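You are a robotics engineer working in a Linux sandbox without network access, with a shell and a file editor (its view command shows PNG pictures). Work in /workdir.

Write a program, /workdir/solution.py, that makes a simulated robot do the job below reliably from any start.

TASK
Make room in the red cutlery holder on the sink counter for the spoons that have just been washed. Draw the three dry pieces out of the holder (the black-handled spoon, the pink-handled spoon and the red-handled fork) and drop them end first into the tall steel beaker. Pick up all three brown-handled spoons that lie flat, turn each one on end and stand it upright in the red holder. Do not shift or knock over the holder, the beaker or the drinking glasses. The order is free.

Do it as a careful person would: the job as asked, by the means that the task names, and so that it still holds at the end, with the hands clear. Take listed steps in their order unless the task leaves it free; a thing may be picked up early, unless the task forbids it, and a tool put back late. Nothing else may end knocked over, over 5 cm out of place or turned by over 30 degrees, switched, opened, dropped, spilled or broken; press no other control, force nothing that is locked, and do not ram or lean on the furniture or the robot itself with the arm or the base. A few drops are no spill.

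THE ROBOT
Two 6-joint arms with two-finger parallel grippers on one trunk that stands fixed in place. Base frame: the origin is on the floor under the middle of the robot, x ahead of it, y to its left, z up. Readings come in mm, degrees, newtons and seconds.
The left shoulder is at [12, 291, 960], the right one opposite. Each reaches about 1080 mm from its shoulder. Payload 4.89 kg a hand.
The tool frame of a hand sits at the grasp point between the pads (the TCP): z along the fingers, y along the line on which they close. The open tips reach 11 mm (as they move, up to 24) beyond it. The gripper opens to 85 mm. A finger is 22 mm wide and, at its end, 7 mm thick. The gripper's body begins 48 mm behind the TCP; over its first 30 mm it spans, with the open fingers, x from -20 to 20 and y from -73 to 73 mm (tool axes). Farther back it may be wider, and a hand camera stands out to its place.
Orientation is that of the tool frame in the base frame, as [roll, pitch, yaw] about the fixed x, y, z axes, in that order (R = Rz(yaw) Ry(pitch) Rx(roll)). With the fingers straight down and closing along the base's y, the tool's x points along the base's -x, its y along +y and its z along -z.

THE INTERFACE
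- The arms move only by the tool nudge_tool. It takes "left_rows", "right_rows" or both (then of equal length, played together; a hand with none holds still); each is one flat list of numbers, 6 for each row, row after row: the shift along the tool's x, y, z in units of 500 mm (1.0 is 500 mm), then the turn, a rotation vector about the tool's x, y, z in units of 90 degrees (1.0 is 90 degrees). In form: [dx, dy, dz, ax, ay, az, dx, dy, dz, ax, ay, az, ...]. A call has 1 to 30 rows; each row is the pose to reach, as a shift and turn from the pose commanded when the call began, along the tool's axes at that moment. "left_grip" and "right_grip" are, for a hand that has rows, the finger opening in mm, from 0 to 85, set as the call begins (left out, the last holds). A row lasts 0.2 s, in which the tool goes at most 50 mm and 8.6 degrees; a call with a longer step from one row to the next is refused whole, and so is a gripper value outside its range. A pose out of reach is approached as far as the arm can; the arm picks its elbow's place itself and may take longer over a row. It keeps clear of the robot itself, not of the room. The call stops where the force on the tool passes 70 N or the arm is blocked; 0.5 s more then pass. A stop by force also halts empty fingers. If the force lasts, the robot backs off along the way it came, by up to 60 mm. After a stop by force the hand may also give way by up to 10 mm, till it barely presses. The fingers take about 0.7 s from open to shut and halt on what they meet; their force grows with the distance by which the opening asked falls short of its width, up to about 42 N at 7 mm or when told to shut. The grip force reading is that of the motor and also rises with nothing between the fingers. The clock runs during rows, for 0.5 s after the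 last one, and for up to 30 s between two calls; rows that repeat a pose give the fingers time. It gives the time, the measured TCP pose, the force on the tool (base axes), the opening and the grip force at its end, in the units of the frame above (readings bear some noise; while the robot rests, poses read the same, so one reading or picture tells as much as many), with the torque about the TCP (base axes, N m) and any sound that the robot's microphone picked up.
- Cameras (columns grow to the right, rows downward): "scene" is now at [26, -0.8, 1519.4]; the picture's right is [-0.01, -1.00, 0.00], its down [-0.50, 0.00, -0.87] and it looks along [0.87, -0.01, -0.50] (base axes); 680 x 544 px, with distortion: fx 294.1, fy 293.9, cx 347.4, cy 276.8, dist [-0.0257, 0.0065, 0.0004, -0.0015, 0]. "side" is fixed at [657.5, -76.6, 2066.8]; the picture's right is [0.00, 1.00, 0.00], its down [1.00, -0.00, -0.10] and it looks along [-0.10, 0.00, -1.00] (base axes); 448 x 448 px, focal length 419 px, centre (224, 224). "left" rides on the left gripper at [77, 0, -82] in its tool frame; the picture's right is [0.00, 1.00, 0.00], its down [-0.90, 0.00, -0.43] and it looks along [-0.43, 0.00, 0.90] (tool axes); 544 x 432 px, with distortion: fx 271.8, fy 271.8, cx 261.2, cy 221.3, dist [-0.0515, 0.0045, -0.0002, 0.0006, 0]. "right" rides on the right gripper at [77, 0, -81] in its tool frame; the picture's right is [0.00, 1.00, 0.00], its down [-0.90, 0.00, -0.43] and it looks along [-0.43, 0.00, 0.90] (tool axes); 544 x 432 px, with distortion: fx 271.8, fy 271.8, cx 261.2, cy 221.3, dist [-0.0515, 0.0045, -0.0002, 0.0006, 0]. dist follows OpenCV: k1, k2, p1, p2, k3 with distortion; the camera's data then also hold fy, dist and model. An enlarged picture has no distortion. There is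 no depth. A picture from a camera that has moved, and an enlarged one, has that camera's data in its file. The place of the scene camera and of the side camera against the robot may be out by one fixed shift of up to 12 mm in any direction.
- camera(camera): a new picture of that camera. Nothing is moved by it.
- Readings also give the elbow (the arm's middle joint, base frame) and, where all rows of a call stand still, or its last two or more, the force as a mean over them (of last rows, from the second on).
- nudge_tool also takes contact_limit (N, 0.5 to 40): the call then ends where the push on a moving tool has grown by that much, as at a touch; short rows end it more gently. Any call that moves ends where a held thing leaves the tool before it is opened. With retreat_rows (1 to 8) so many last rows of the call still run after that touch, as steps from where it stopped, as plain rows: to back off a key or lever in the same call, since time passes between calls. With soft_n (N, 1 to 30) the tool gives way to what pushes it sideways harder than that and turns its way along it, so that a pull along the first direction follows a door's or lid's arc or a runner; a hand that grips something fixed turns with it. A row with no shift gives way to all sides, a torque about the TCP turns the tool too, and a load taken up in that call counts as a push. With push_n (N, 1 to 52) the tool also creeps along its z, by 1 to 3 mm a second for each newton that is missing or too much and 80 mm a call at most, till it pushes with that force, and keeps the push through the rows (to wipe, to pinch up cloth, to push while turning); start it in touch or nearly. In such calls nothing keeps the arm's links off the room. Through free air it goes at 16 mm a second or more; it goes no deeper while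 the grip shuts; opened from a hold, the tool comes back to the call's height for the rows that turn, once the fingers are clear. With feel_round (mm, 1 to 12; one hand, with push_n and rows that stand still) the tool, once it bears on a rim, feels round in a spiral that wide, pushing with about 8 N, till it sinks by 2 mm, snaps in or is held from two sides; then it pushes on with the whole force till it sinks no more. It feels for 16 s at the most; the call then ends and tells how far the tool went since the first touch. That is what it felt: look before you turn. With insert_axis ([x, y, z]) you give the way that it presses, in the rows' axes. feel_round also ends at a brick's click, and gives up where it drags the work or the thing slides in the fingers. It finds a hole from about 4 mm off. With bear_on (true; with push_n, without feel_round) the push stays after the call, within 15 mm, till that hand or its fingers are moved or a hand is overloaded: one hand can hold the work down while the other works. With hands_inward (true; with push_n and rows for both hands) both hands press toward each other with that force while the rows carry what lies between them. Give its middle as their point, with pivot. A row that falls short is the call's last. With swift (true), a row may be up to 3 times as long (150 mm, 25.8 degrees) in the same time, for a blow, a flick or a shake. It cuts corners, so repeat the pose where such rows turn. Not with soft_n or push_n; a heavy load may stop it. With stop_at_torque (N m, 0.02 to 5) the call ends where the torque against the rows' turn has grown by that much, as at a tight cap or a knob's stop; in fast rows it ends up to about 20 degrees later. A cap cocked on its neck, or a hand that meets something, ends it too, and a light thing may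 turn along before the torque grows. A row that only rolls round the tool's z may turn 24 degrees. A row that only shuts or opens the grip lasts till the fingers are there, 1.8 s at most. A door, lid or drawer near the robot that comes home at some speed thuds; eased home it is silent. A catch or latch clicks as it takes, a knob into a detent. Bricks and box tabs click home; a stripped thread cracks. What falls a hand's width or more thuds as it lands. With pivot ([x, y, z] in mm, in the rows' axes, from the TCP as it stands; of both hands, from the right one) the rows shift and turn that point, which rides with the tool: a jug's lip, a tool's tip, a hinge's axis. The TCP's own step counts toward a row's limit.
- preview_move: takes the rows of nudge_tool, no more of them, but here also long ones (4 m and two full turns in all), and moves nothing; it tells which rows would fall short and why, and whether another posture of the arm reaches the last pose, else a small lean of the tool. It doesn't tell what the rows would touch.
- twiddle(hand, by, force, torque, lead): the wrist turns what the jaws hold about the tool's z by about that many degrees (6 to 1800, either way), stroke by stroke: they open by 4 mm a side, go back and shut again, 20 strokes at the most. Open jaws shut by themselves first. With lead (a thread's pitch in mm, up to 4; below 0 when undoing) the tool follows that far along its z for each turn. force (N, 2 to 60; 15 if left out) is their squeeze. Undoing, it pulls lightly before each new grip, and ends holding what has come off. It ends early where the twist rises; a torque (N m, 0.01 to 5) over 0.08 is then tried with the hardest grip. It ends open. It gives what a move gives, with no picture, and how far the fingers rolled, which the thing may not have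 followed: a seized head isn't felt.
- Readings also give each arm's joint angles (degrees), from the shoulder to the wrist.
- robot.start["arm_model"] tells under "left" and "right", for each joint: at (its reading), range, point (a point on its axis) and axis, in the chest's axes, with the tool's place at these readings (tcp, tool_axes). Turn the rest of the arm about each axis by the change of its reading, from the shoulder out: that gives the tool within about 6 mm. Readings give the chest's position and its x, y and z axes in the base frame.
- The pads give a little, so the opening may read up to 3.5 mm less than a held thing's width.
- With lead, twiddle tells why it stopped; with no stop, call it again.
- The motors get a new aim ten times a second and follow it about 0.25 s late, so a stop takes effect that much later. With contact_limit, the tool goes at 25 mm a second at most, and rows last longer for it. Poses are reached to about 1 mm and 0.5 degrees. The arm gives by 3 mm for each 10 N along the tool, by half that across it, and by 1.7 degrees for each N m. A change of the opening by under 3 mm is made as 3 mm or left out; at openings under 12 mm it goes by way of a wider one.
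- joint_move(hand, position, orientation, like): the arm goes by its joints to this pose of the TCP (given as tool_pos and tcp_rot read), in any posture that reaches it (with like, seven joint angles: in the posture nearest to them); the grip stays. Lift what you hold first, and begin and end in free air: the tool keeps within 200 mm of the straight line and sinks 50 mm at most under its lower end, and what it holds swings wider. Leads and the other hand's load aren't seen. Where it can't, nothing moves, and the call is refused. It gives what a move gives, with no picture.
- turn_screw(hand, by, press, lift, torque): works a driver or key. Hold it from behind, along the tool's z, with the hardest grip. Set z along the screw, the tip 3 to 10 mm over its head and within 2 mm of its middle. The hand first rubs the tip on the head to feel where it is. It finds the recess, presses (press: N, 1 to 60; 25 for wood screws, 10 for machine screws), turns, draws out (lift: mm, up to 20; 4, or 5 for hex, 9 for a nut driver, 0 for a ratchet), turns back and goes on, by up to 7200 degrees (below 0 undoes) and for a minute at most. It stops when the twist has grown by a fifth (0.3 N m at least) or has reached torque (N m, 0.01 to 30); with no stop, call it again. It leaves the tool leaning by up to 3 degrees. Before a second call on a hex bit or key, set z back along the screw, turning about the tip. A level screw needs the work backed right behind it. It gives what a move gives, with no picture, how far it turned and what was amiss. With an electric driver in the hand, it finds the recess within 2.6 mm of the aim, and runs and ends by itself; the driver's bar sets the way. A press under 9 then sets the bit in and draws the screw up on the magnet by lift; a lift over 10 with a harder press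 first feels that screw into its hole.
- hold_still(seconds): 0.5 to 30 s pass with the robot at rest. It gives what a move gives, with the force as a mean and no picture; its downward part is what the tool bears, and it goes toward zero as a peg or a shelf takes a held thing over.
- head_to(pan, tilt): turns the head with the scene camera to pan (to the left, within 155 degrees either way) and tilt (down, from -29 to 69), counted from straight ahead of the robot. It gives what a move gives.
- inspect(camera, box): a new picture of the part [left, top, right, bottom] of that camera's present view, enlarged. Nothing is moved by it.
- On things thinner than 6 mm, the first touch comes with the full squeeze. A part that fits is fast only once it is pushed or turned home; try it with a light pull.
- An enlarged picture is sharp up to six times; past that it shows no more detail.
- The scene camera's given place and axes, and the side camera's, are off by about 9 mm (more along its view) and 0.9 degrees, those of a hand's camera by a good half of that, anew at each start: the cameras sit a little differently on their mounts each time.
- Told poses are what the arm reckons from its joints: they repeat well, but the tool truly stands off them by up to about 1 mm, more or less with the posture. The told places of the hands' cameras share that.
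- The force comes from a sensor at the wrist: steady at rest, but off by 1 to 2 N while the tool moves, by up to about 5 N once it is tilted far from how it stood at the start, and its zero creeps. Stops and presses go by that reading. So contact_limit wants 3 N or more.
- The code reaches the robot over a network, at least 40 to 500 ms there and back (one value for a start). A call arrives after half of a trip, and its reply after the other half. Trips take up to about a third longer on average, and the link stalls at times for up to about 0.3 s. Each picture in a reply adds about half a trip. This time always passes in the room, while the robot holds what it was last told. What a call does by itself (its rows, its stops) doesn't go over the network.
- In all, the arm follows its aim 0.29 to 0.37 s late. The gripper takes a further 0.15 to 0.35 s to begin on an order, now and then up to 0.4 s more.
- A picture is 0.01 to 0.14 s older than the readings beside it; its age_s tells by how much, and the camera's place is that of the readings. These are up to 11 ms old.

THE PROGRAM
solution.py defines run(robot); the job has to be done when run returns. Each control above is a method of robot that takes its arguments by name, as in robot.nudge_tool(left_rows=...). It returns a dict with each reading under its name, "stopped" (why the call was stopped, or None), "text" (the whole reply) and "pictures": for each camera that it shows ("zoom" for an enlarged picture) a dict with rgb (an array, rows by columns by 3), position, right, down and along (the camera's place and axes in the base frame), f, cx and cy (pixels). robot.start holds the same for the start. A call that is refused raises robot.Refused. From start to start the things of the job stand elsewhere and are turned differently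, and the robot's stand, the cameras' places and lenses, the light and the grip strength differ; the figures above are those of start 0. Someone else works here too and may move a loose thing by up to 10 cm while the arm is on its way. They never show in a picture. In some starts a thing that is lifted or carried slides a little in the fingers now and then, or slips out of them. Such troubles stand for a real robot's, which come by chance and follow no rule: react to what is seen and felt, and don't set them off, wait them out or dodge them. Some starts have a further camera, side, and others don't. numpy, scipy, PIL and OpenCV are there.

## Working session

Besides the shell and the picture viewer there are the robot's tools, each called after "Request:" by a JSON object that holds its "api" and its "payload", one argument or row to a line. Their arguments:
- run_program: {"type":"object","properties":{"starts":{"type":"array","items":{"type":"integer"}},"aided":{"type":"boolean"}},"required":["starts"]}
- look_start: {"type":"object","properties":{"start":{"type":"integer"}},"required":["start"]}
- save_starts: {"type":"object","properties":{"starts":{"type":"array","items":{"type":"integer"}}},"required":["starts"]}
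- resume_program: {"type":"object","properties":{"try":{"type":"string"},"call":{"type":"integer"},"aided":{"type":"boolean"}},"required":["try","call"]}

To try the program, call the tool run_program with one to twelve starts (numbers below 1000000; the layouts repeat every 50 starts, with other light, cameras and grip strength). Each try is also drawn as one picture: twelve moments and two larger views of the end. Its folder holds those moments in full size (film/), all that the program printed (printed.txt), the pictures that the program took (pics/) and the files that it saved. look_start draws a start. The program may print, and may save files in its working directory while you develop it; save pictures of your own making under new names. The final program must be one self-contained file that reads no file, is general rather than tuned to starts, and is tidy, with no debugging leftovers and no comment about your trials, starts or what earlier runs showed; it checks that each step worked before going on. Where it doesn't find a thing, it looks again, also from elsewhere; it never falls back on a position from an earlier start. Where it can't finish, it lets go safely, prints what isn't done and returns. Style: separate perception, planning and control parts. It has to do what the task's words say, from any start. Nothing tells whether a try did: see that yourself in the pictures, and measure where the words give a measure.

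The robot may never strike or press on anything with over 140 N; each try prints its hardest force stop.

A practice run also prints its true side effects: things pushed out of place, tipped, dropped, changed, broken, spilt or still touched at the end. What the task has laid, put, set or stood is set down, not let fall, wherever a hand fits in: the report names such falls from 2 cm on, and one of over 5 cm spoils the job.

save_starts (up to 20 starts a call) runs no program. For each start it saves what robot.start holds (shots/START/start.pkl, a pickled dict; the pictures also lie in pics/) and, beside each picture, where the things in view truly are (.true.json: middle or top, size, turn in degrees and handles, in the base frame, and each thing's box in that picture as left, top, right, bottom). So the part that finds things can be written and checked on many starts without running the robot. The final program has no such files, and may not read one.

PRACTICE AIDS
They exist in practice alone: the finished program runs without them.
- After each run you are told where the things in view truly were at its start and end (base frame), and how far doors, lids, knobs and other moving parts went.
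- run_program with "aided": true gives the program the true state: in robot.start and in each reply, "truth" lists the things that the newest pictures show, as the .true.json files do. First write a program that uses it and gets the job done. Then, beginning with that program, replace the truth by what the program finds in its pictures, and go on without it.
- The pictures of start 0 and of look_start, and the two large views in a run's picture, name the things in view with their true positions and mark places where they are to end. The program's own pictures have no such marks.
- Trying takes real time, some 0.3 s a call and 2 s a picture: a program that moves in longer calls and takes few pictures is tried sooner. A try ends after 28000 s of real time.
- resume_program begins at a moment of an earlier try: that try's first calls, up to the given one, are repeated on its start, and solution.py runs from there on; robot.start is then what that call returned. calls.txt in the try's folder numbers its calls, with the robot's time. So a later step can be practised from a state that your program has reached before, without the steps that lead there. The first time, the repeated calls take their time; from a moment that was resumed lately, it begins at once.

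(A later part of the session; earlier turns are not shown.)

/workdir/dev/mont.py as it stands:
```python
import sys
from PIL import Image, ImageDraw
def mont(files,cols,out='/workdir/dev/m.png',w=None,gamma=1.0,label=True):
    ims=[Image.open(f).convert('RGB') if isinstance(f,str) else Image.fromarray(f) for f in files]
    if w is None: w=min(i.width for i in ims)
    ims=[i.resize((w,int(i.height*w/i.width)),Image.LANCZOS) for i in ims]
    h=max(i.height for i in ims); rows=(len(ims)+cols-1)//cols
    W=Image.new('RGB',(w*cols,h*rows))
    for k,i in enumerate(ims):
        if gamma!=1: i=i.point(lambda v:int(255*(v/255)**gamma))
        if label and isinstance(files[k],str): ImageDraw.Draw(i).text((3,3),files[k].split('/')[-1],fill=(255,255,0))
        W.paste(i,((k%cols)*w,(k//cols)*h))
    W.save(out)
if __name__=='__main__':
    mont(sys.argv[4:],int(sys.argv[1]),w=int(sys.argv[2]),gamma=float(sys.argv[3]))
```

```bash
cd /workdir && cat src/b_perc.py
```

```text
# ==================================================================================================
# Perception
# ==================================================================================================

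class View:
    """A picture with its camera. `mount` corrects the told camera pose: shift, then turn."""

    def __init__(self, picture, mount=(0.0,) * 6):
        told = Rotation.from_matrix(
            np.column_stack([picture["right"], picture["down"], picture["along"]]))
        self.rgb = picture["rgb"]
        self.position = np.asarray(picture["position"], float) + told.apply(mount[:3])
        self.axes = (told * Rotation.from_rotvec(mount[3:6], degrees=True)).as_matrix()
        self.focal = np.array([picture["f"], picture.get("fy", picture["f"])])
        self.middle = np.array([picture["cx"], picture["cy"]])
        self.distortion = np.asarray(picture.get("dist", np.zeros(5)), float)
        self.size = np.array(self.rgb.shape[1::-1])
        self.clear = np.pad(np.ones(self.size[::-1] - 6, np.uint8), 3)
        self.edge_fields = {}

    def hide(self, corners):
        """Leave what lies behind a convex body out of all matching."""
        hull = cv2.convexHull(np.rint(self.project(corners)).astype(np.int32))
        cv2.fillConvexPoly(self.clear, hull, 0)

    def hide_fingers(self, pose, opening):
        tip, pad = finger_reach(opening), opening / 2
        sections = [(11, pad, pad + 11, tip), (13, pad, pad + 17, tip - 39),
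                    (17, pad + 1, pad + 19, tip - 42), (18, pad / 2 + 2, 68, -60)]
        for side, pair in itertools.product((-1, 1), zip(sections, sections[1:])):
            corners = [(x, side * y, z) for half, *span, z in pair for x in (-half, half) for y in span]
            self.hide(pose[:3] + np.array(corners) @ tool_axes(pose).T)

    def project(self, points):
        seen = (points - self.position) @ self.axes
        flat = np.clip(seen[..., :2] / np.maximum(seen[..., 2:], 1e-3), -2.0, 2.0)
        if self.distortion.any():
            k1, k2, p1, p2, k3 = self.distortion
            x, y = flat[..., 0], flat[..., 1]
            square = x * x + y * y
            gain = 1 + square * (k1 + square * (k2 + square * k3))
            flat = np.stack([x * gain + 2 * p1 * x * y + p2 * (square + 2 * x * x),
                             y * gain + 2 * p2 * x * y + p1 * (square + 2 * y * y)], -1)
        return flat * self.focal + self.middle

    def shows(self, points):
        return sample(self.clear, self.project(points)) > 0

    def on_plane(self, pixels, height):
        flat = ((pixels - self.middle) / self.focal).reshape(-1, 1, 2)
        flat = cv2.undistortPoints(flat, np.eye(3), self.distortion).reshape(-1, 2)
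        rays = np.column_stack([flat, np.ones(len(flat))]) @ self.axes.T
        return self.position + rays * (height - self.position[2]) / rays[:, 2:]

    def pixels_per_mm(self, point):
        return self.focal[0] / max((point - self.position) @ self.axes[:, 2], 50.0)

    def colours(self, points):
        return sample(self.rgb, self.project(points)).astype(float)

    def edge_match(self, outline, origins, axes, slack, seen=True):
        """For each pose, how well edges run along the outline's visible part, within `slack` mm."""
        blur = round(slack * self.pixels_per_mm(origins[0]) * 2) / 2
        if blur not in self.edge_fields:
            edges = edge_field(self.rgb, self.clear, blur)
            self.edge_fields[blur] = np.dstack([edges, self.clear]) * self.clear[..., None]
        pixels = self.project(place(outline[:, :3], origins, axes))
        ahead = self.project(place(outline[:, :3] + outline[:, 3:], origins, axes))
        found = sample(self.edge_fields[blur], pixels)
        match = (found[..., :2] * doubled(unit(ahead - pixels))).sum(-1)
        return (match * seen).mean(1) / (0.8 * (found[..., 2] * seen).mean(1) + 0.2)


def sample(image, pixels):
    """The image's values at the given pixels; zero outside it."""
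    columns, rows = np.moveaxis(np.rint(pixels).astype(int), -1, 0)
    inside = (columns >= 0) & (columns < image.shape[1]) & (rows >= 0) & (rows < image.shape[0])
    values = image[rows * inside, columns * inside]
    values[~inside] = 0
    return values


def doubled(directions):
    """Directions with their angle doubled, so that opposite ones become equal."""
    x, y = directions[..., 0], directions[..., 1]
    return np.stack([x * x - y * y, 2 * x * y], -1)


def edge_field(rgb, mask, blur):
    """Doubled edge direction at each pixel; its length nears 1 wherever an edge is clear."""
    tones = cv2.GaussianBlur(np.log(rgb.astype(np.float32) + 25), (0, 0), 1.0)
    slopes = np.stack([cv2.Sobel(tones, -1, 1, 0), cv2.Sobel(tones, -1, 0, 1)], -1) / 8
    energy = (slopes ** 2).sum((2, 3))
    edges = -doubled(slopes).sum(2) * (mask / (energy + 0.025 ** 2))[..., None]
    return cv2.GaussianBlur(edges, (0, 0), max(blur, 0.5))


def plan_image(views, corner, shape, height, step):
    """The views laid onto a level plane (columns along x, rows along y), and where they reach."""
    rows, columns = np.indices(shape)
    points = np.stack([corner[0] + columns * step, corner[1] + rows * step,
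                       np.full(shape, height)], -1)
    image, covered = np.zeros((*shape, 3), np.uint8), np.zeros(shape, bool)
    for view in views:
        pixels = view.project(points).astype(np.float32)
        inside = view.shows(points)
        blur = 0.35 * step * view.pixels_per_mm(points.mean((0, 1)))
        smooth = cv2.GaussianBlur(view.rgb, (0, 0), blur)
        image[inside] = cv2.remap(smooth, pixels, None, cv2.INTER_CUBIC)[inside]
        covered |= inside
    return image, covered


def climb(score, start, spread, rounds=9, count=200):
    """Maximise a score of many parameter rows near `start` by the cross-entropy method."""
    random = np.random.default_rng(0)
    mean, covariance = np.array(start, float), np.diag(np.square(spread))
    for _ in range(rounds):
        trials = np.vstack([mean, random.multivariate_normal(mean, covariance, count)])
        best = trials[np.argsort(-score(trials))[:count // 12]]
        mean, covariance = best.mean(0), 0.85 * np.cov(best.T) + 0.15 * covariance
    return mean, float(score(mean[None])[0])


# --- Outlines: rows of [point, direction] in the frame of the thing ---

def line(start, end, count):
    start, end = np.array(start, float), np.array(end, float)
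    points = start + (np.arange(count)[:, None] + 0.5) / count * (end - start)
    return np.hstack([points, np.tile(unit(end - start), (count, 1))])


def ellipse(middle, half_x, half_y, count):
    spokes = heading(np.arange(count) * 360.0 / count)
    scale = (half_x, half_y, 0.0)
    return np.hstack([spokes * scale + (middle, 0, 0), unit(np.cross(UP, spokes) * scale)])


def bar(start, end, width, count, middle=0.0, height=0.0):
    """The two long edges of a strip that runs along x."""
    return np.vstack([line((start, y, height), (end, y, height), count)
                      for y in (middle - width / 2, middle + width / 2)])


HANDLE_SIDES = bar(-HALF_LENGTH, 0, HANDLE_WIDTH, 9, height=1.0)
HANDLE_ENDS = np.vstack([line((x, -6, 2), (x, 6, 2), 6) for x in (-HALF_LENGTH, 0)])
HANDLE_CORE = bar(-88, -4, 5, 20, height=3.0)
HANDLE_HALO = np.vstack([bar(-90, 0, 26, 14), bar(-125, -98, 4, 5), bar(6, 25, 16, 2)])
NECK = bar(4, 38, 6, 4, height=2.0)
TINES = (-9.7, -3.25, 3.25, 9.7)
HEADS = {
    "spoon": ellipse(HEAD_MIDDLE, 27.5, 17.7, 28) + (0, 0, 2, 0, 0, 0),
    "fork": np.vstack([*(bar(60, 92, 3.2, 2, y) for y in TINES), bar(39, 56, 23, 3),
                       *(line((93.3, y - 1, 0), (93.3, y + 1, 0), 2) for y in TINES),
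                       *(line((38, 4 * side, 0), (38, 11 * side, 0), 3) for side in (-1, 1)),
                       line((57, -11, 0), (57, 11, 0), 6)]),
}
WHOLE = {kind: np.vstack([HANDLE_SIDES, HANDLE_ENDS, NECK, head]) for kind, head in HEADS.items()}
BEAKER_RIM = np.vstack([ellipse(0, radius, radius, 48) for radius in BEAKER_RADII])
TRAY_RIM = ellipse(0, TRAY_RADIUS, TRAY_RADIUS, 96)


def around(point, reach):
    """A square search area."""
    return point[:2] - reach, point[:2] + reach


def level_poses(parameters, height):
    """Origins and axes for rows of [x, y, yaw, apparent scale]."""
    origins = np.column_stack([parameters[:, :2], np.full(len(parameters), height)])
    return origins, yaw_axes(parameters[:, 2]) * parameters[:, 3, None, None]


def refine_level(view, outline, origin, yaw, play):
    """The best fit of a level outline within a few times `play`, as (score, origin, yaw)."""
    def score(rows, slack):
        return view.edge_match(outline, *level_poses(rows, origin[2]), slack) - 12 * (rows[:, 3] - 1) ** 2

    fit = (*origin[:2], yaw, 1.0)
    fit, _ = climb(lambda rows: score(rows, 1.3), fit, (play, play, 2, 0.025), rounds=4, count=150)
    fit, best = climb(lambda rows: score(rows, 0.5), fit, (1, 1, 1, 0.012), rounds=5, count=120)
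    return best, np.append(fit[:2], origin[2]), fit[2]


def clearest(views, points):
    """The view that shows the points most fully and in most detail."""
    return max(views, key=lambda view: view.shows(points).mean() ** 4 * view.pixels_per_mm(points[0]))


def search_level(views, outline, area, height, yaws, count):
    """The best fits of an outline that lies level in the area, as (score, origin, yaw, view)."""
    step = 1.5
    corner = np.array(area[0])
    shape = tuple(((np.array(area[1]) - corner) / step).astype(int)[::-1])
    image, covered = plan_image(views, corner, shape, height, step)
    edges = edge_field(image, cv2.erode(covered.astype(np.uint8), np.ones((7, 7))), 0.7)
    radius = int(np.linalg.norm(outline[:, :2], axis=1).max() / step) + 2
    best, best_yaw = np.full(shape, -1.0), np.zeros(shape)
    for yaw in yaws:
        turn = yaw_axes(yaw)[:2, :2].T
        columns, rows = np.rint(outline[:, :2] @ turn / step).astype(int).T + radius
        kernel = np.zeros((2 * radius + 1, 2 * radius + 1, 2), np.float32)
        np.add.at(kernel, (rows, columns), doubled(outline[:, 3:5] @ turn) / len(outline))
        match = sum(cv2.filter2D(edges[..., k], -1, kernel[..., k], borderType=cv2.BORDER_CONSTANT)
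                    for k in range(2))
        best_yaw[match > best] = yaw
        best = np.maximum(best, match)
    fits = []
    for _ in range(count):
        row, column = np.unravel_index(best.argmax(), shape)
        cv2.circle(best, (int(column), int(row)), int(18 / step), -1.0, -1)
        origin = np.append(corner + step * np.array([column, row]), height)
        yaw = best_yaw[row, column]
        view = clearest(views, origin + outline[:, :3] @ yaw_axes(yaw).T)
        fits.append((*refine_level(view, outline, origin, yaw, 2.0), view))
    return sorted(fits, key=lambda fit: -fit[0])


# --- Calibration of a hand camera ---

def match_patches(first, second, middle, height, reach):
    """Pixels of the same spots of the counter's pattern in two views."""
    corner, shape, half = middle[:2] - (200, 300), (600, 400), 18
    plans, shared = [], np.ones(shape, np.uint8)
    for view in (first, second):
        image, covered = plan_image([view], corner, shape, height, 1.0)
        tones = np.log(image.astype(np.float32).mean(2) + 8)
        plans.append(cv2.GaussianBlur(tones, (0, 0), 1) - cv2.GaussianBlur(tones, (0, 0), 6))
        shared &= covered
    wide = half + reach
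    shared = cv2.erode(shared, np.ones((2 * wide + 1, 2 * wide + 1)), borderValue=0)
    pairs = []
    for row, column in np.argwhere(shared[::20, ::20]) * 20:
        likeness = cv2.matchTemplate(
            plans[1][row - wide:row + wide + 1, column - wide:column + wide + 1],
            plans[0][row - half:row + half + 1, column - half:column + half + 1],
            cv2.TM_CCOEFF_NORMED)
        _, peak, _, (x, y) = cv2.minMaxLoc(likeness)
        if peak < 0.8 or not (0 < x < 2 * reach and 0 < y < 2 * reach):
            continue
        before = np.array([likeness[y, x - 1], likeness[y - 1, x]])
        after = np.array([likeness[y, x + 1], likeness[y + 1, x]])
        bend = before + after - 2 * peak
        if bend.max() < -0.03:
            spot = corner + (column, row)
            shift = np.array([x, y]) - reach + (before - after) / (2 * bend)
            pairs.append([(*spot, height), (*(spot + shift), height)])
    pairs = np.reshape(pairs, (-1, 2, 3))
    return first.project(pairs[:, 0]), second.project(pairs[:, 1])


def calibrate(pictures, middle):
    """The mount correction and counter height at which the pictures agree, or None."""
    spread = np.array([5, 5, 5, 0.5, 0.5, 0.5, 3])

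    def mismatch(fit, matches):
        views, height = [View(picture, fit) for picture in pictures], COUNTER_HEIGHT + fit[6]
        return np.concatenate([(views[i].on_plane(a, height) - views[j].on_plane(b, height))[:, :2]
                               for i, j, a, b in matches]).ravel()

    fit = np.zeros(7)
    stages = [(count, 14, 10.0) for count in range(2, len(pictures) + 1)] + [(len(pictures), 4, 1.0)]
    for count, reach, caution in stages:
        views = [View(picture, fit) for picture in pictures]
        matches = [(i, j, *match_patches(views[i], views[j], middle, COUNTER_HEIGHT + fit[6], reach))
                   for i, j in itertools.combinations(range(count), 2)]
        matches = [match for match in matches if len(match[2]) >= 15]
        if len(matches) < count - 1:
            return None
        fit = least_squares(lambda x, m=matches, c=caution: np.append(mismatch(x, m), c * x / spread),
                            fit, loss="soft_l1", f_scale=0.5 * caution).x
    if np.median(np.abs(mismatch(fit, matches))) > 0.6:
        return None
    return fit[:6], COUNTER_HEIGHT + fit[6]


# --- Containers ---

def holder_outline(eye=None):
    """The edges of the holder's rim and divider; with an eye, those that stand out to it."""
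    radius = 15.5
    core = np.append(HOLDER_HALF - radius, 0.0)
    normals = list(heading(np.arange(15.0, 360, 30)))
    points = [core * np.sign(normal) for normal in normals]
    for axis, sign in itertools.product((0, 1), (-1, 1)):
        for share in np.linspace(-0.95, 0.95, 18 - 8 * axis):
            points.append(core * np.where(np.arange(3) == axis, sign, share))
            normals.append(np.eye(3)[axis] * sign)
    points, normals = np.array(points), np.array(normals)
    outer, inner = (np.hstack([points + normals * out - 1.8 * UP, np.cross(UP, normals)])
                    for out in (radius, radius - HOLDER_WALL))
    if eye is not None:
        facing = ((eye - outer[:, :3]) * normals).sum(1) > 0
        outer, inner = outer[~facing], inner[facing]
    return np.vstack([outer, inner, bar(-40, 44, HOLDER_WALL, 6, height=-5.8)])


def redness(colours):
    return (colours @ (1, -2, 1)) / (colours.sum(-1) + 10)


def sight_holder(view, counter):
    """The holder as its red front shows it from afar, or None."""
    front = 4 - HOLDER_HALF[0]
    face = np.vstack([line((front, -72, z), (front, 72, z), 10) for z in (4, 12, 30, 55)])
    beside = np.vstack([*(line((front - x, -72, 0), (front - x, 72, 0), 10) for x in (6, 18)),
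                        *(line((front, y, 0), (front, y, 60), 5) for y in (-95, -83, 83, 95))])
    feet = np.array(list(itertools.product(range(600, 1000, 4), range(-300, 300, 4), [counter])))
    inner, outer = (redness(view.colours(feet[:, None] + part[:, :3])).mean(1) for part in (face, beside))
    best = np.argmax(inner - outer)
    return Holder(feet[best] + HOLDER_HEIGHT * UP, 0.0) if inner[best] > outer[best] + 0.12 else None


def refine_holder(view, holder):
    """The holder's pose near the given one, and how clearly its red rim shows there."""
    outline = holder_outline(holder.local(view.position))
    score, rim, yaw = refine_level(view, outline, holder.rim, holder.yaw, 3.0)
    holder = Holder(rim, wrap(2 * yaw) / 2)
    inside = holder.world(outline[:, :3] * 0.93)
    red = redness(view.colours(inside[view.shows(inside)])) > 0.12
    return holder, score * red.sum() / max(len(red), 1)


def find_holder(views, area, counter):
    """The holder, or None."""
    fits = search_level(views, holder_outline(), area, counter + HOLDER_HEIGHT,
                        np.arange(-90, 90, 4.0), 6)
    holder, score = max((refine_holder(view, Holder(rim, yaw))
                         for _, rim, yaw, view in fits), key=lambda fit: fit[1])
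    return holder if score > 0.35 else None


def beaker_flanks(view, rim):
    """How clearly the upright sides of a beaker show under this rim."""
    sideways = unit(np.cross(UP, view.position - rim)) * np.mean(BEAKER_RADII)
    flanks = np.vstack([line(side * sideways - 10 * UP, side * sideways - BEAKER_HEIGHT * UP, 16)
                        for side in (-1, 1)])
    return view.edge_match(flanks, rim[None], np.eye(3)[None], 1.5)[0]


def find_beaker(views, area, counter):
    """The middle of the beaker's rim, or None."""
    fits = search_level(views, BEAKER_RIM, area, counter + BEAKER_HEIGHT, [0.0], 8)
    fits = [(score + 0.4 * beaker_flanks(view, rim), rim) for score, rim, _, view in fits if score > 0.6]
    return max(fits, key=lambda fit: fit[0], default=(0, None))[1]


def tray_pinkness(view, middle):
    inside, outside = (
        np.percentile(redness(view.colours(middle + TRAY_RIM[:, :3] * scale)), 60) for scale in (0.9, 1.2))
    return np.clip((inside - outside) / 0.04, 0, 1) * (inside < 0.2)


def find_tray(views, area, counter):
    """The middle of the pink tray that the glasses stand on, or None."""
    fits = search_level(views, TRAY_RIM, area, counter + TRAY_HEIGHT, [0.0], 16)
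    score, middle = max(((score * tray_pinkness(view, middle), middle) for score, middle, _, view in fits),
                        key=lambda fit: fit[0])
    return middle if score > 0.2 else None


# --- Cutlery ---

def part_tones(view, piece, part):
    points = piece.centre + part[:, :3] @ piece.axes.T
    return np.log(view.colours(points[view.shows(points)]) + 8)


def handle_solidity(view, piece):
    """How much the handle looks like a plain bar that differs from its surroundings."""
    inner, outer = (part_tones(view, piece, part) for part in (HANDLE_CORE, HANDLE_HALO))
    if min(len(inner), len(outer)) < 12:
        return 0.0
    plain, unlike = (np.linalg.norm(tones - np.median(inner, axis=0), axis=1) for tones in (inner, outer))
    return (unlike[:, None] > plain + 0.12).mean()


def has_brown_handle(view, piece):
    colours = view.colours(piece.centre + HANDLE_CORE[:, :3] @ piece.axes.T)
    red, green, blue = np.log(np.median(colours, axis=0) + 8)
    return bool(blue + 0.09 < green < red < green + 0.58)


def find_lying(views, area, counter, kinds, least_score):
    """The pieces of the given kinds that lie flat in the area, the clearest first."""
    candidates = []
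    for kind in kinds:
        for score, centre, yaw, view in search_level(
                views, WHOLE[kind], area, counter + HALF_THICKNESS + 1, np.arange(0, 360, 3.0), 10):
            piece = Piece(kind, centre, yaw_axes(yaw), washed=kind == "spoon")
            candidates.append(replace(piece, score=score * handle_solidity(view, piece)))
    return distinct(candidates, least_score, overlap)


def overlap(piece, other):
    stations = np.linspace(-70, 70, 8)
    gaps = np.linalg.norm(piece.point(stations)[:, None] - other.point(stations), axis=-1)
    return (gaps.min(1) < 16).mean() > 0.2


def same_head(piece, other):
    return piece.kind == other.kind and math.dist(piece.point(HEAD_MIDDLE), other.point(HEAD_MIDDLE)) < 22


def distinct(pieces, least_score, coincide):
    """The clear pieces, less those that are only a poorer fit to the same thing."""
    kept = []
    for piece in sorted(pieces, key=lambda p: -p.score):
        if piece.score > least_score and not any(coincide(piece, other) for other in kept):
            kept.append(piece)
    return kept


def standing_poses(rows, holder):
    """Origins and axes for rows of [head x, head y, foot x, foot y, spin] in the holder's frame."""
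    lean = (rows[:, :2] - rows[:, 2:4]) / (HALF_LENGTH + HEAD_MIDDLE)
    along = unit(np.column_stack([lean, np.sqrt(np.maximum(1 - (lean ** 2).sum(1), 0.1))]))
    across = unit(np.cross(along, heading(rows[:, 4])))
    feet = np.column_stack([rows[:, 2:4], np.full(len(rows), HOLDER_FLOOR + 1 - HOLDER_HEIGHT)])
    axes = np.stack([along, across, np.cross(along, across)], -1)
    return holder.world(feet + along * HALF_LENGTH), yaw_axes(holder.yaw) @ axes


def standing_score(rows, outline, views, holder, slack):
    """Edge match of the part of each posed outline that the holder's walls leave in sight."""
    origins, axes = standing_poses(rows, holder)
    points = holder.local(place(outline[:, :3], origins, axes))
    inner = HOLDER_HALF - HOLDER_WALL
    total, weight = 0.0, 0.0
    for view in views:
        eye = holder.local(view.position)
        crossing = eye[:2] + (points - eye)[..., :2] * eye[2] / (eye[2] - points[..., 2:])
        seen = (points[..., 2] > 0) | (np.abs(crossing) < inner).all(-1)
        sight = unit(view.position - origins - HEAD_MIDDLE * axes[:, :, 0])
        facing = np.abs((sight * axes[:, :, 2]).sum(1))
        total += facing * view.edge_match(outline, origins, axes, slack, seen)
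        weight += facing
    trespass = (np.maximum(np.abs(rows[:, 2:4]) - inner, 0).sum(1)
                + np.maximum(-rows[:, 3] * np.sign(rows[:, 1]), 0))
    return total / np.maximum(weight, 0.9) - 0.01 * trespass


def find_standing(views, holder, kinds):
    """The pieces that stand head up in the holder, from two or more views, the clearest first."""
    random = np.random.default_rng(0)
    depth, width = HOLDER_HALF - HOLDER_WALL
    rows = random.uniform((-depth, 4, -depth, 4, -90), (depth, width, depth, width, 90), (60000, 5))
    rows[::2] *= (1, -1, 1, -1, 1)
    candidates = []
    for kind in sorted(set(kinds)):
        outline = np.vstack([HEADS[kind], NECK])
        rough = np.concatenate([standing_score(part, HEADS[kind][::2], views, holder, 1.5)
                                for part in np.split(rows, 10)])
        for _ in range(12):
            fit = rows[rough.argmax()]
            rough[np.linalg.norm(rows[:, :2] - fit[:2], axis=1) < 5.5] = -1
            for slack, spread in ((1.2, (3, 3, 18, 18, 20)), (0.4, (1.5, 2.5, 8, 8, 10))):
                fit, score = climb(
                    lambda trials, o=outline, s=slack: standing_score(trials, o, views, holder, s),
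                    fit, spread, count=300)
            origins, axes = standing_poses(fit[None], holder)
            candidates.append(Piece(kind, origins[0], axes[0], score))

    def in_line(*pair):
        heads = np.array([piece.point(HEAD_MIDDLE) for piece in pair])
        gaps = [math.dist(*view.project(heads)) / view.pixels_per_mm(heads[0]) for view in views]
        return np.mean(gaps) < 15

    return distinct(candidates, 0.5, in_line)[:len(kinds)]


def find_held(view, piece, pivot):
    """Where a held piece really is, or None. It may have slid between the pads and swung about `pivot`."""
    spread = np.array([6.0, 7.0, 1.2, 6.0, 0.5, 2.0])   # turn about and shift along its axes

    def poses(rows):
        turns = Rotation.from_rotvec(rows[:, :3] @ piece.axes.T, degrees=True).as_matrix()
        arms = piece.centre - pivot + rows[:, 3:] @ piece.axes.T
        return pivot + np.einsum("nij,nj->ni", turns, arms), turns @ piece.axes

    def score(rows, slack):
        origins, axes = poses(rows)
        facing = np.minimum(np.abs(((view.position - origins) * axes[:, :, 2]).sum(1)) / 22, 1)
        doubt = 0.004 * ((rows / spread) ** 2).sum(1)
        return facing * view.edge_match(WHOLE[piece.kind], origins, axes, slack) - doubt

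    rows = np.random.default_rng(0).normal(size=(12000, 6)) * spread
    rows[::3, 1] *= 2.5
    fit, quality = max((climb(lambda trials: score(trials, 0.4), start, spread / 3)
                        for start in rows[np.argsort(-score(rows, 0.8))[:4]]), key=lambda fit: fit[1])
    origins, axes = poses(fit[None])
    return replace(piece, centre=origins[0], axes=axes[0], score=quality) if quality > 0.37 else None
```

```bash
cd /workdir && cat dev/sub.py && cat dev/s4.py && cat dev/t4.py && cat dev/lib.py && cat dev/s11.py | head -60
```

```text
def sub(p,*pairs):
    p='/workdir/src/'+p+'.py'; s=open(p).read()
    for a,b in pairs:
        if isinstance(a,tuple):
            i=s.index(a[0]); j=s.index(a[1],i); s=s[:i]+b+s[j:]
        else:
            assert s.count(a)==1,(p,a,s.count(a))
            s=s.replace(a,b)
    open(p,'w').write(s)
from lib import *
old={}
exec(''.join(open(f'/workdir/src_v2/{n}.py').read() for n in('a_head','b_perc','c_plan')),old)
S=pickle.load(open('/workdir/dev/standing.pkl','rb'))
def show(H,p,g,T):
    low=g.at[:3]+tool_axes(g.at)@(-11,0,finger_reach(g.width))
    t=min(T,key=lambda t:np.linalg.norm(t.point(85)-p.point(85))+50*(t.kind!=p.kind))
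    oth=np.reshape([head_points(o) for o in T if o is not t],(-1,3))
    return f"{p.kind[0]}{H.local(p.point(92.5)).round().astype(int)} w{g.width:.0f} {g.at[3:].round().astype(int)} lvl{low[2]-H.rim[2]:.0f} true room {min(finger_room(g,oth),99):.1f} wall {finger_room(g,wall_points(H)):.1f}"+str(tuple(map(float,getattr(g,'info',''))))
sel=[('013_start10',None),('014_start2',None),('016_start22',49),('016_start24',57),('016_start24',68),('017_start69',59),('017_start75',48)]
if __name__=='__main__':
 for r,n,H,P,T in S:
    if not any(r==a and b in(None,n) for a,b in sel) and not (r in('017_start75','017_start61') and 30<n<45): continue
    H=Holder(**H); P=[Piece(**p) for p in P]; T=[true_piece(t) for t in T]
    if not P and n!=48: continue
    if n==48: P=T
    sc,arms,st,d=layout(int(r.split('start')[1])%50); sc.holder=H; sc.counter=H.rim[2]-165; A=arms["right"]; sc.dry=[t.kind for t in T]
    print(r,n)
    p,g=next(old['drawing_plans'](A,P)); print('   old',show(H,p,g,T))
    t0=time.time()
    for p,g in itertools.islice(drawing_plans(A,P),1): print('   new',show(H,p,g,T),round(time.time()-t0,1))
from lib import *
def sim(sc,arms,st,out):
    A=arms['right']; F=finger_spheres(85); cur=rest_pose(-1)
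    def go(A,cur,goals,f,tag):
        for g in goals[:5]:
            if A.route(cur,g,f,*([Piece('spoon',f[6:,:3].mean(0),np.eye(3))] if len(f)>6 else [])): return g
        out.append('NOWAY'+tag); return cur
    if st: cur=go(A,cur,overhead_views(A,sc.tray+130*UP,cur,None,F),F,'tray')
    for k in range(len(st)):
        for e,b in (HOLDER_LOOKS[k][1]+(HOLDER_LOOKS[3][1] if k==2 else ())): cur=go(A,cur,holder_views(A,e,b,cur,F),F,f'view{b}')
        pl=next(drawing_plans(A,st),None)
        if pl is None: out.append('NOGRIP'); continue
        p,g=pl; st.remove(p); p.washed=False; go(A,cur,[g.before],finger_spheres(g.opening),'grip')
        L=as_gripped(p,g.at); i=next(insertions(A,L),None); f=finger_spheres(30,L)
        cur=go(A,g.after,overhead_views(A,sc.beaker,g.after,L,f),f,'bview'); o=f"v{cur[3]:.0f}/{cur[5]:.0f}r{sc.risk(L.out_of_tool(cur)):.1f}x{L.out_of_tool(cur).centre[0]-sc.origin[0]+300:.0f}" if k==0 else ''
        if i: go(A,cur,[i[0]],f,'entry'); cur=withdrawn(i[1]); sc.note_delivered(p)
        out.append(o+(f">{i[0][3]:.0f}" if i else 'NOINS'))
    sc.dry=[]
    for _ in range(8):
        if not sc.lying: break
        B,p=next_to_pick([A]+[a for a in arms.values() if a is not A],sc.lying)
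        if B is not A: go(A,cur,[rest_pose(A.side)],F,'rest'); cur=rest_pose(B.side); A=B
        o='rl'[A.side>0]
        cur=go(A,cur,overhead_views(A,p.centre,cur,None,F),F,'over'); sc.lying.remove(p)
        g=upending_grip(A,p,sc.lying); up=bool(g); g=g or shifting_grip(A,p,sc.lying)
        if not g: out.append('NOTAKE'); continue
        go(A,cur,[g.before],finger_spheres(g.opening),'hover'); p.centre[2]=924
        L=as_gripped(p,g.at); f=finger_spheres(g.width,L)
        if up:
            cur=go(A,g.after,holder_views(A,42,0,g.after,f),f,'hview'); i=next(insertions(A,L)); go(A,cur,[i[0]],f,'entry'); cur=withdrawn(i[1])
            sc.note_delivered(L.out_of_tool(i[1])); o+=f"{-g.at[5]:.0f}({sc.stood[-1][0]:.0f},{sc.stood[-1][1]:.0f})"
        else:
            pose,q=laying_plan(A,L,g.after,sc.lying); cur=go(A,g.after,[shifted(pose,HOVER*UP)],f,'lay'); sc.lying.append(q)
            o+=f'T{wrap(yaw_of(q.along)-yaw_of(p.along)):.0f}d{np.linalg.norm(q.centre-p.centre):.0f}'+(f'p{g.at[5]:.0f}' if g.at[5] else '')
        out.append(o)
    if sc.lying: out.append('LEFT')
if __name__=='__main__':
  for s in range(int(sys.argv[1]),30,2):
    sc,arms,st,d=layout(s); out=[]; t0=time.time(); sim(sc,arms,st,out)
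    print(s,' '.join(out),round(time.time()-t0),flush=True)
import pickle,time,sys,json,glob,os
sys.path.insert(0,'/workdir/dev')
exec(''.join(open(f'/workdir/src/{n}.py').read() for n in('a_head','b_perc','c_plan','d_ctrl')))
from mont import mont
np.set_printoptions(precision=1,suppress=True,linewidth=200)
def things(s):
    th={}
    for f in glob.glob(f'/workdir/shots/{s}/pics/*.true.json'):
        for t in json.load(open(f))['things']:
            if 'centre' in t: th[(t['name'],tuple(t['centre']))]=t
    return list(th.values())
def true_piece(t):
    el=math.radians(t['tilt']); y=t['yaw']
    u=heading(y)*abs(math.cos(el))+UP*math.sin(el); b=np.cross(UP,heading(y))*(1 if t['tilt']<=90 else -1)
    return Piece(t['name'],np.array(t['centre']),np.stack([u,b,np.cross(u,b)],-1),1.0,True)
def layout(s):
    T=things(s); d=pickle.load(open(f'/workdir/shots/{s}/start.pkl','rb'))
    f=[t for t in T if t['name']=='fork'][0]['centre']; H=np.array([f[0]-33,f[1]+17,1085.])
    sc=Scene(920.,H[:2],Holder(H,0.),np.array([*[t for t in T if t['name']=='steel beaker'][0]['centre'][:2],1070.]),H+(40,-305,-145))
    P=[true_piece(t) for t in T if t['name'] in('spoon','fork')]
    sc.lying=[p for p in P if p.centre[2]<950]
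    arms={n:Arm(d['arm_model'][n],d['chest position'],k,sc) for n,k in(('left',1),('right',-1))}
    return sc,arms,[p for p in P if p.centre[2]>950],d
def unpack(o):
    if isinstance(o,tuple) and len(o)==2 and isinstance(o[0],str) and o[0] in('View','Piece','Holder','Pic'):
        d=dict(o[1])
        if 'rgb' in d: d['rgb']=cv2.imdecode(d['rgb'],-1)
        if o[0]=='Pic': return d
        x=object.__new__(globals()[o[0]]); x.__dict__.update(d)
        if o[0]=='View':
            x.edge_fields={}; x.clear=np.pad(np.ones(x.size[::-1]-6,np.uint8),3)
            if hasattr(x,'hand_pose'): x.hide_fingers(x.hand_pose,min(x.hand_opening,85))
        return x
    if isinstance(o,list): return [unpack(x) for x in o]
    return o
def entries(run,*names):
    for name,n,a,out in pickle.load(open(run+'/log.pkl','rb')):
        if name in names: yield name,n,unpack(a),unpack(out)

def draw(v,*sets,mask=False):
    im=(255*(v.rgb/255.)**0.7).astype(np.uint8)
    if mask: im[cv2.morphologyEx(v.clear,cv2.MORPH_GRADIENT,np.ones((2,2)))>0]=(0,255,255)
    for P,c in zip(sets,((0,255,0),(255,255,0),(255,0,255),(0,255,255),(255,255,255))*3):
        for q in v.project(P): cv2.circle(im,(int(round(q[0])),int(round(q[1]))),1,c,-1)
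    return im
def opts(p,outline=None): return p.centre+(WHOLE[p.kind] if outline is None else outline)[:,:3]@p.axes.T
def runs(pat='00[89]'): return sorted(glob.glob(f'/workdir/runs/{pat}_*'))
from lib import *
r='/workdir/runs/025_start63'; ims=[]
def crop(v,p,*sets):
    px=v.project(opts(p)); c=(px.min(0)+px.max(0))/2; h=np.ptp(px,axis=0).max()/2+15
    M=np.array([[200/h,0,200-c[0]*200/h],[0,200/h,200-c[1]*200/h]]); im=cv2.warpAffine((255*(v.rgb/255.)**0.7).astype(np.uint8),M,(400,400),flags=cv2.INTER_CUBIC)
    for q in px@M[:,:2].T+M[:,2]: cv2.circle(im,(int(round(q[0])),int(round(q[1]))),1,(0,255,0),-1)
    return im
for name,n,a,out in entries(r,'find_lying','find_held'):
    if 100<n<195:
        if name=='find_lying' and out: ims.append(crop(a[0][0],out[0])); print(n,name,[round(p.score,2) for p in out])
        elif name=='find_held':
            v,prior,pivot=a; T=[true_piece(t) for t in v.truth if t['name']=='spoon']; t=min(T,key=lambda t:np.linalg.norm(t.centre-prior.centre))
            q=find_held(v,replace(prior,axes=prior.axes*(1,-1,-1)),pivot)
            print(n,name,round(out.score,2),out.centre-t.centre,'flipped',round(q.score,2),q.centre-t.centre); ims.append(crop(v,out))
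mont(ims[:8],4,w=400)
```

```bash
cd /workdir && cat dev/wrap.py && cat dev/res.py && cat dev/tr.sh && cat dev/h2.py
```

```text
# ---- development wrapper ----
import pickle, copy, traceback, time as _time
np.set_printoptions(precision=1, suppress=True, linewidth=200)
LOG=[]; TRUTH={'now':[], 'all':{}, 'n':0}
def _getstate(self):
    d=dict(self.__dict__); d['edge_fields']={}; d.pop('clear'); d['rgb']=cv2.imencode('.png',self.rgb)[1]; return d
_packed={}
def pack(o):
    if isinstance(o,View):
        if not hasattr(o,'packed'): o.packed=('View',_getstate(o))
        return o.packed
    if isinstance(o,(Piece,Holder)): return (type(o).__name__,copy.deepcopy(o.__dict__))
    if isinstance(o,dict) and 'rgb' in o: return ('Pic',dict(o,rgb=cv2.imencode('.png',o['rgb'])[1]))
    if isinstance(o,list): return [pack(x) for x in o]
    return o
def pcs(T): return [t for t in T if t['name'] in('spoon','fork')]
def show(t): return f"{t['name'][:4]}({t['centre'][0]:.0f},{t['centre'][1]:.0f},{t['centre'][2]:.0f} y{t['yaw']:.0f} t{t['tilt']} f{t['foot_top_z'][0]:.0f})"
class Proxy:
    def __init__(s,r): s.r=r; s.start=r.start; s.Refused=r.Refused; s.seen=set(); s.note(r.start)
    def note(s,r):
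        if 'truth' in r and r.get('pictures'):
            TRUTH['now']=r['truth']; new=[]
            for t in r['truth']:
                if 'centre' in t and t['name'] in('spoon','fork','steel beaker','cutlery holder','glass tray'):
                    TRUTH['all'][t['name']]=t
                    if show(t) not in s.seen: s.seen.add(show(t)); new.append(show(t))
                elif t['name']=='cutlery holder': TRUTH['all'][t['name']]=dict(t,centre=t['top'])
            for t in r['truth']:
                if t['name']=='fork' and 'cutlery holder' not in TRUTH['all']: TRUTH['all']['cutlery holder']={'centre':np.array(t['centre'])-(33,-17,0),'yaw':-90}
            if new: print('     T',' '.join(new))
            for p in r['pictures'].values(): p['truth']=r['truth']
    def __getattr__(s,n):
        def call(**k):
            r=getattr(s.r,n)(**k); TRUTH['n']+=1
            if n=='nudge_tool':
                h='left' if 'left_rows' in k else 'right'
                R=Rotation.from_euler('xyz',r[h+'_tcp_rot'],degrees=True).as_matrix()
                print(f"   #{TRUTH['n']} t{r['time']} {h[0]}",hand_pose(r[h+'_tool_pos'],R),'o',r[h+'_opening'],'F',r[h+'_contact_force'],'q7',r[h+'_joint angles'][6],(r['stopped'] or '')[:110],[l for l in r['text'].split('\n') if 'sound' in l or 'heard' in l] or '')
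            elif r.get('pictures'):
                s.note(r)
                for c,p in r['pictures'].items(): p['call']=TRUTH['n']
            return r
        return call
_vi=View.__init__
def _init(self,picture,*a):
    _vi(self,picture,*a); self.truth=picture.get('truth',[]); self.call=picture.get('call')
View.__init__=_init
def true_piece(t):
    el=math.radians(t['tilt']); y=t['yaw']
    u=heading(y)*abs(math.cos(el))+UP*math.sin(el); b=np.cross(UP,heading(y))*(1 if t['tilt']<=90 else -1)
    return Piece(t['name'],np.array(t['centre']),np.stack([u,b,np.cross(u,b)],-1),1.0,True)
def vt(views): return list({show(t):t for v in views for t in pcs(v.truth)}.values())
def desc(o):
    if isinstance(o,Piece): return f"{o.kind}{'B' if o.washed else ''}{o.centre} y{yaw_of(o.along):.0f} e{math.degrees(math.asin(o.along[2])):.0f} s{o.score:.2f}"
    if isinstance(o,Holder): return f"{o.rim} y{o.yaw:.1f}"
    if isinstance(o,(list,tuple)): return '; '.join(desc(x) for x in o)
    return str(o)
def hook(name):
    real=globals()[name]
    def f(*a):
        args=pack(list(a))
        t0=_time.process_time(); out=real(*a); t0=_time.process_time()-t0
        LOG.append((name,TRUTH['n'],args,pack(out)))
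        print('  ',name,f'{t0:.1f}s',desc(out),('was '+desc(a[1])) if name=='find_held' else '')
        return out
    globals()[name]=f
for _n in [n for n in list(globals()) if n.startswith('find_') or n in('calibrate','has_brown_handle','sight_holder')]: hook(_n)
def trace(cls,name):
    real=getattr(cls,name)
    def f(self,*a,**k):
        print('>',name,*[x.name if isinstance(x,Hand) else desc(x) for x in a if isinstance(x,(Hand,Piece))])
        return real(self,*a,**k)
    setattr(cls,name,f)
for _n in('draw','pick','deliver','lay_down'): trace(Job,_n)
for _n in('survey','calibrate','search_counter','view_lying'): trace(Lookout,_n)
_look=Hand.look
def look(self,*a):
    v=_look(self,*a); v.hand_pose=self.pose; v.hand_opening=self.opening; LOG.append(('look',TRUTH['n'],pack([v,self.load]),None)); return v
Hand.look=look
_run=run
def run(robot):
    import io,contextlib
    buf=io.StringIO()
    try:
        with contextlib.redirect_stdout(buf): _run(Proxy(robot))
    except Exception: buf.write('\n'.join(l.strip() for l in traceback.format_exc().split('\n') if '~~' not in l and '^^' not in l and 'real(' not in l and ', in f' not in l)[-450:])
    pickle.dump(LOG,open('log.pkl','wb')); open('trace.txt','w').write(buf.getvalue())
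    print('\n'.join(l for l in buf.getvalue().split('\n') if l and l[0] not in ' >')[-700:])
import sys,glob,re
for r in sorted(glob.glob(f'/workdir/runs/{sys.argv[1]}_*'),key=lambda r:int(r.split('start')[-1])):
    L=open(r+'/trace.txt').read().split('\n')
    print(r.split('/')[-1],' | '.join(f'{i+1}:{l[9:70]}' if l.startswith('Setback') else l[:90] for i,l in enumerate(L) if l and l[0] not in ' >'))
#!/bin/bash
# usage: tr.sh run from to [grep -v pattern]
sed -n "$2,$3p" /workdir/runs/$1/trace.txt | grep -v "${4:-xxxx}" | sed -E 's/ +/ /g; s/ q7 [-0-9.]+//; s/\[ /[/g; s/([0-9]{2,})\.[0-9]?([] ,])/\1\2/g; s/stopped in row//; s/\((left|right) hand\)//; s/the force on the tool changed.*/TOUCH/' | cut -c1-${W:-190}
import glob,re,sys
for r in sorted(glob.glob(f'/workdir/runs/{sys.argv[1]}_*')):
    k=0;o=[];first=None;fh=None
    try: L=open(r+'/trace.txt').read().split('\n')
    except Exception: continue
    for l in L:
        if l.startswith('> deliver'): k+=1
        for name,pat in(('B',r'stee\((\d+),(-?\d+),\d+ y(-?\d+) t(\d+)'),('H',r'cutl\((\d+),(-?\d+),\d+ y(-?\d+) t(\d+)')):
            m=re.search(pat,l)
            if m:
                v=list(map(int,m.groups()))
                if name=='B':
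                    if first is None: first=v
                    elif v!=first: o.append(f'B{k}{[a-b for a,b in zip(v,first)]}')
                elif v[2]!=-90 or v[3] or v[0]%50!=40 or v[1]%50!=20: o.append(f'H{k}{v}')
    if o: print(r[-11:],*o)
```

```bash
cd /workdir && W=200 dev/tr.sh 025_start65 1 400 | grep -n -A14 '> draw' | sed -n 1,90p
```

```text
26:> draw
27- #26 t49 r [618 18 1119 -5.5 -0.3 65] o 85 F [-1.6, -0.7, -1.3] 
28- find_holder 0.7s [791 69 1084] y0.0 
29- #28 t52 r [666 87 1133 -8.3 0. 47] o 85 F [-1.3, -0.7, -1.6] 
30- find_holder 0.7s [789 69 1084] y0.1 
31- find_standing 3.6s spoon[803 88 1011] y14 e71 s0.91; spoon[790 51 1009] y-2 e67 s0.85 
32- #30 t58 r [666 87 1133 -8.2 0.2 47] o 39 F [-1.0, -0.4, -1.3] 
33- #31 t60 r [787 53 1146 -4.1 -1. 58] o 39 F [-1.6, -1.1, -1.1] 
34- #32 t63 r [809 51 1104 -4.1 -0.5 59] o 39 F [-1.6, -0.3, -1.2] 
35- #33 t65 r [809 51 1104 -4. -0.5 59] o 30 F [-1.8, -0.4, -1.2] 
36- #34 t68 r [766 33 1304 -14 -0.1 81] o 30 F [-2.4, -0.1, -2.3] 
37-> lay_down
38- #35 t73 r [595 47 1228 -48 0.1 -1.8] o 30 F [0.1, -0.2, -0.5] 
39- #36 t77 r [679 207 988 -163 0.1 -7.5] o 30 F [-0.6, -0.1, -0.3] 
40- #37 t79 r [679 208 956 -163 0.2 -7.8] o 30 F [0.1, 0.7, -0.5] 
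--
44:> draw
45- #41 t88 r [616 19 1059 -100 0.1 26] o 85 F [0.8, 0.6, -0.6] 
46- #42 t92 r [616 18 1118 -5.8 0. 65] o 85 F [-2.0, -0.3, -1.6] 
47- T spoo(770,235,927 y-164 t0 f923) spoo(625,95,924 y0 t0 f920)
48- find_holder 0.8s [791 70 1084] y0.4 
49- #44 t95 r [665 86 1133 -7.9 -0.3 47] o 85 F [-1.2, -0.6, -1.0] 
50- find_holder 0.8s [790 69 1084] y0.2 
51- find_standing 3.9s spoon[802 88 1012] y14 e71 s0.91; fork[820 52 1015] y0 e81 s0.88 
52- #46 t102 r [683 143 1121 -34 -0.1 52] o 85 F [-0.9, -0.1, -1.3] 
53- find_holder 0.8s [791 68 1084] y-0.0 
54- #48 t105 r [655 80 1087 -4.9 0.5 67] o 85 F [-2.1, 0.0, -1.6] 
55- find_holder 1.0s [792 69 1084] y0.3 
56- #50 t108 r [669 48 1136 10 -0.3 45] o 85 F [-1.5, -0.4, -0.9] 
57- find_holder 0.7s [789 69 1084] y0.5 
58- find_standing 5.4s spoon[803 88 1012 ] y14 e71 s0.86; fork[820 52 1015] y-1 e79 s0.76 
--
99:> draw
100- #85 t211 r [617 19 1118 -5.6 0. 65] o 85 F [-1.8, -0.1, -1.8] 
101- T spoo(552,-225,1015 y-17 t76 f924)
102- find_holder 0.7s [791 69 1084] y0.3 
103- #87 t214 r [665 86 1133 -7.7 -0.2 47] o 85 F [-0.6, -0.8, -1.2] 
104- find_holder 0.7s [788 69 1084] y0.3 
105- find_standing 3.5s fork[819 52 1015] y-0 e79 s0.88 
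106- #89 t220 r [682 144 1122 -34 0.2 52] o 85 F [-0.9, -0.2, -1.8] 
107- find_holder 0.7s [790 69 1084] y0.1 
108- #91 t223 r [655 80 1086 -5. -0.2 67] o 85 F [-1.4, -0.1, -2.0] 
109- find_holder 0.9s [792 69 1084] y0.3 
110- #93 t226 r [669 47 1137 10 -0.1 45] o 85 F [-0.9, -0.6, -1.8] 
111- find_holder 0.8s [788 69 1084] y0.5 
112- find_standing 5.0s fork[821 52 1015] y0 e81 s0.74 
113- #95 t238 r [640 -60 1138 -99 0.1 28] o 85 F [0.1, -0.2, -0.8] 
--
152:> draw
153- #127 t327 r [606 23 1115 -0.1 0.2 58] o 85 F [-1.7, -0.7, -1.6] 
154- T fork(554,-212,1016 y-22 t79 f924) spoo(551,-228,1015 y-17 t76 f924)
155- find_holder 0.7s [791 69 1084] y-0.0 
156- #129 t330 r [666 87 1133 -7.9 0.1 47] o 85 F [-1.3, -0.7, -1.0] 
157- find_holder 0.7s [788 69 1084] y0.2 
158- find_standing 1.7s 
159- #131 t334 r [681 144 1122 -34 0.2 52] o 85 F [-1.3, -0.4, -1.9] 
160- find_holder 0.7s [790 69 1084] y0.2 
161- #133 t337 r [655 79 1086 -4.8 -0.2 67] o 85 F [-2.0, 0.1, -1.8] 
162- find_holder 0.7s [792 69 1084] y-0.0 
163- #135 t340 r [669 48 1137 10 0.2 45] o 85 F [-0.7, -0.8, -1.4] 
164- find_holder 0.7s [789 69 1084] y-0.0 
165- find_standing 2.3s 
166- #137 t349 r [641 -61 1138 -99 0.3 28] o 85 F [0.3, 0.0, -0.8] 
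```

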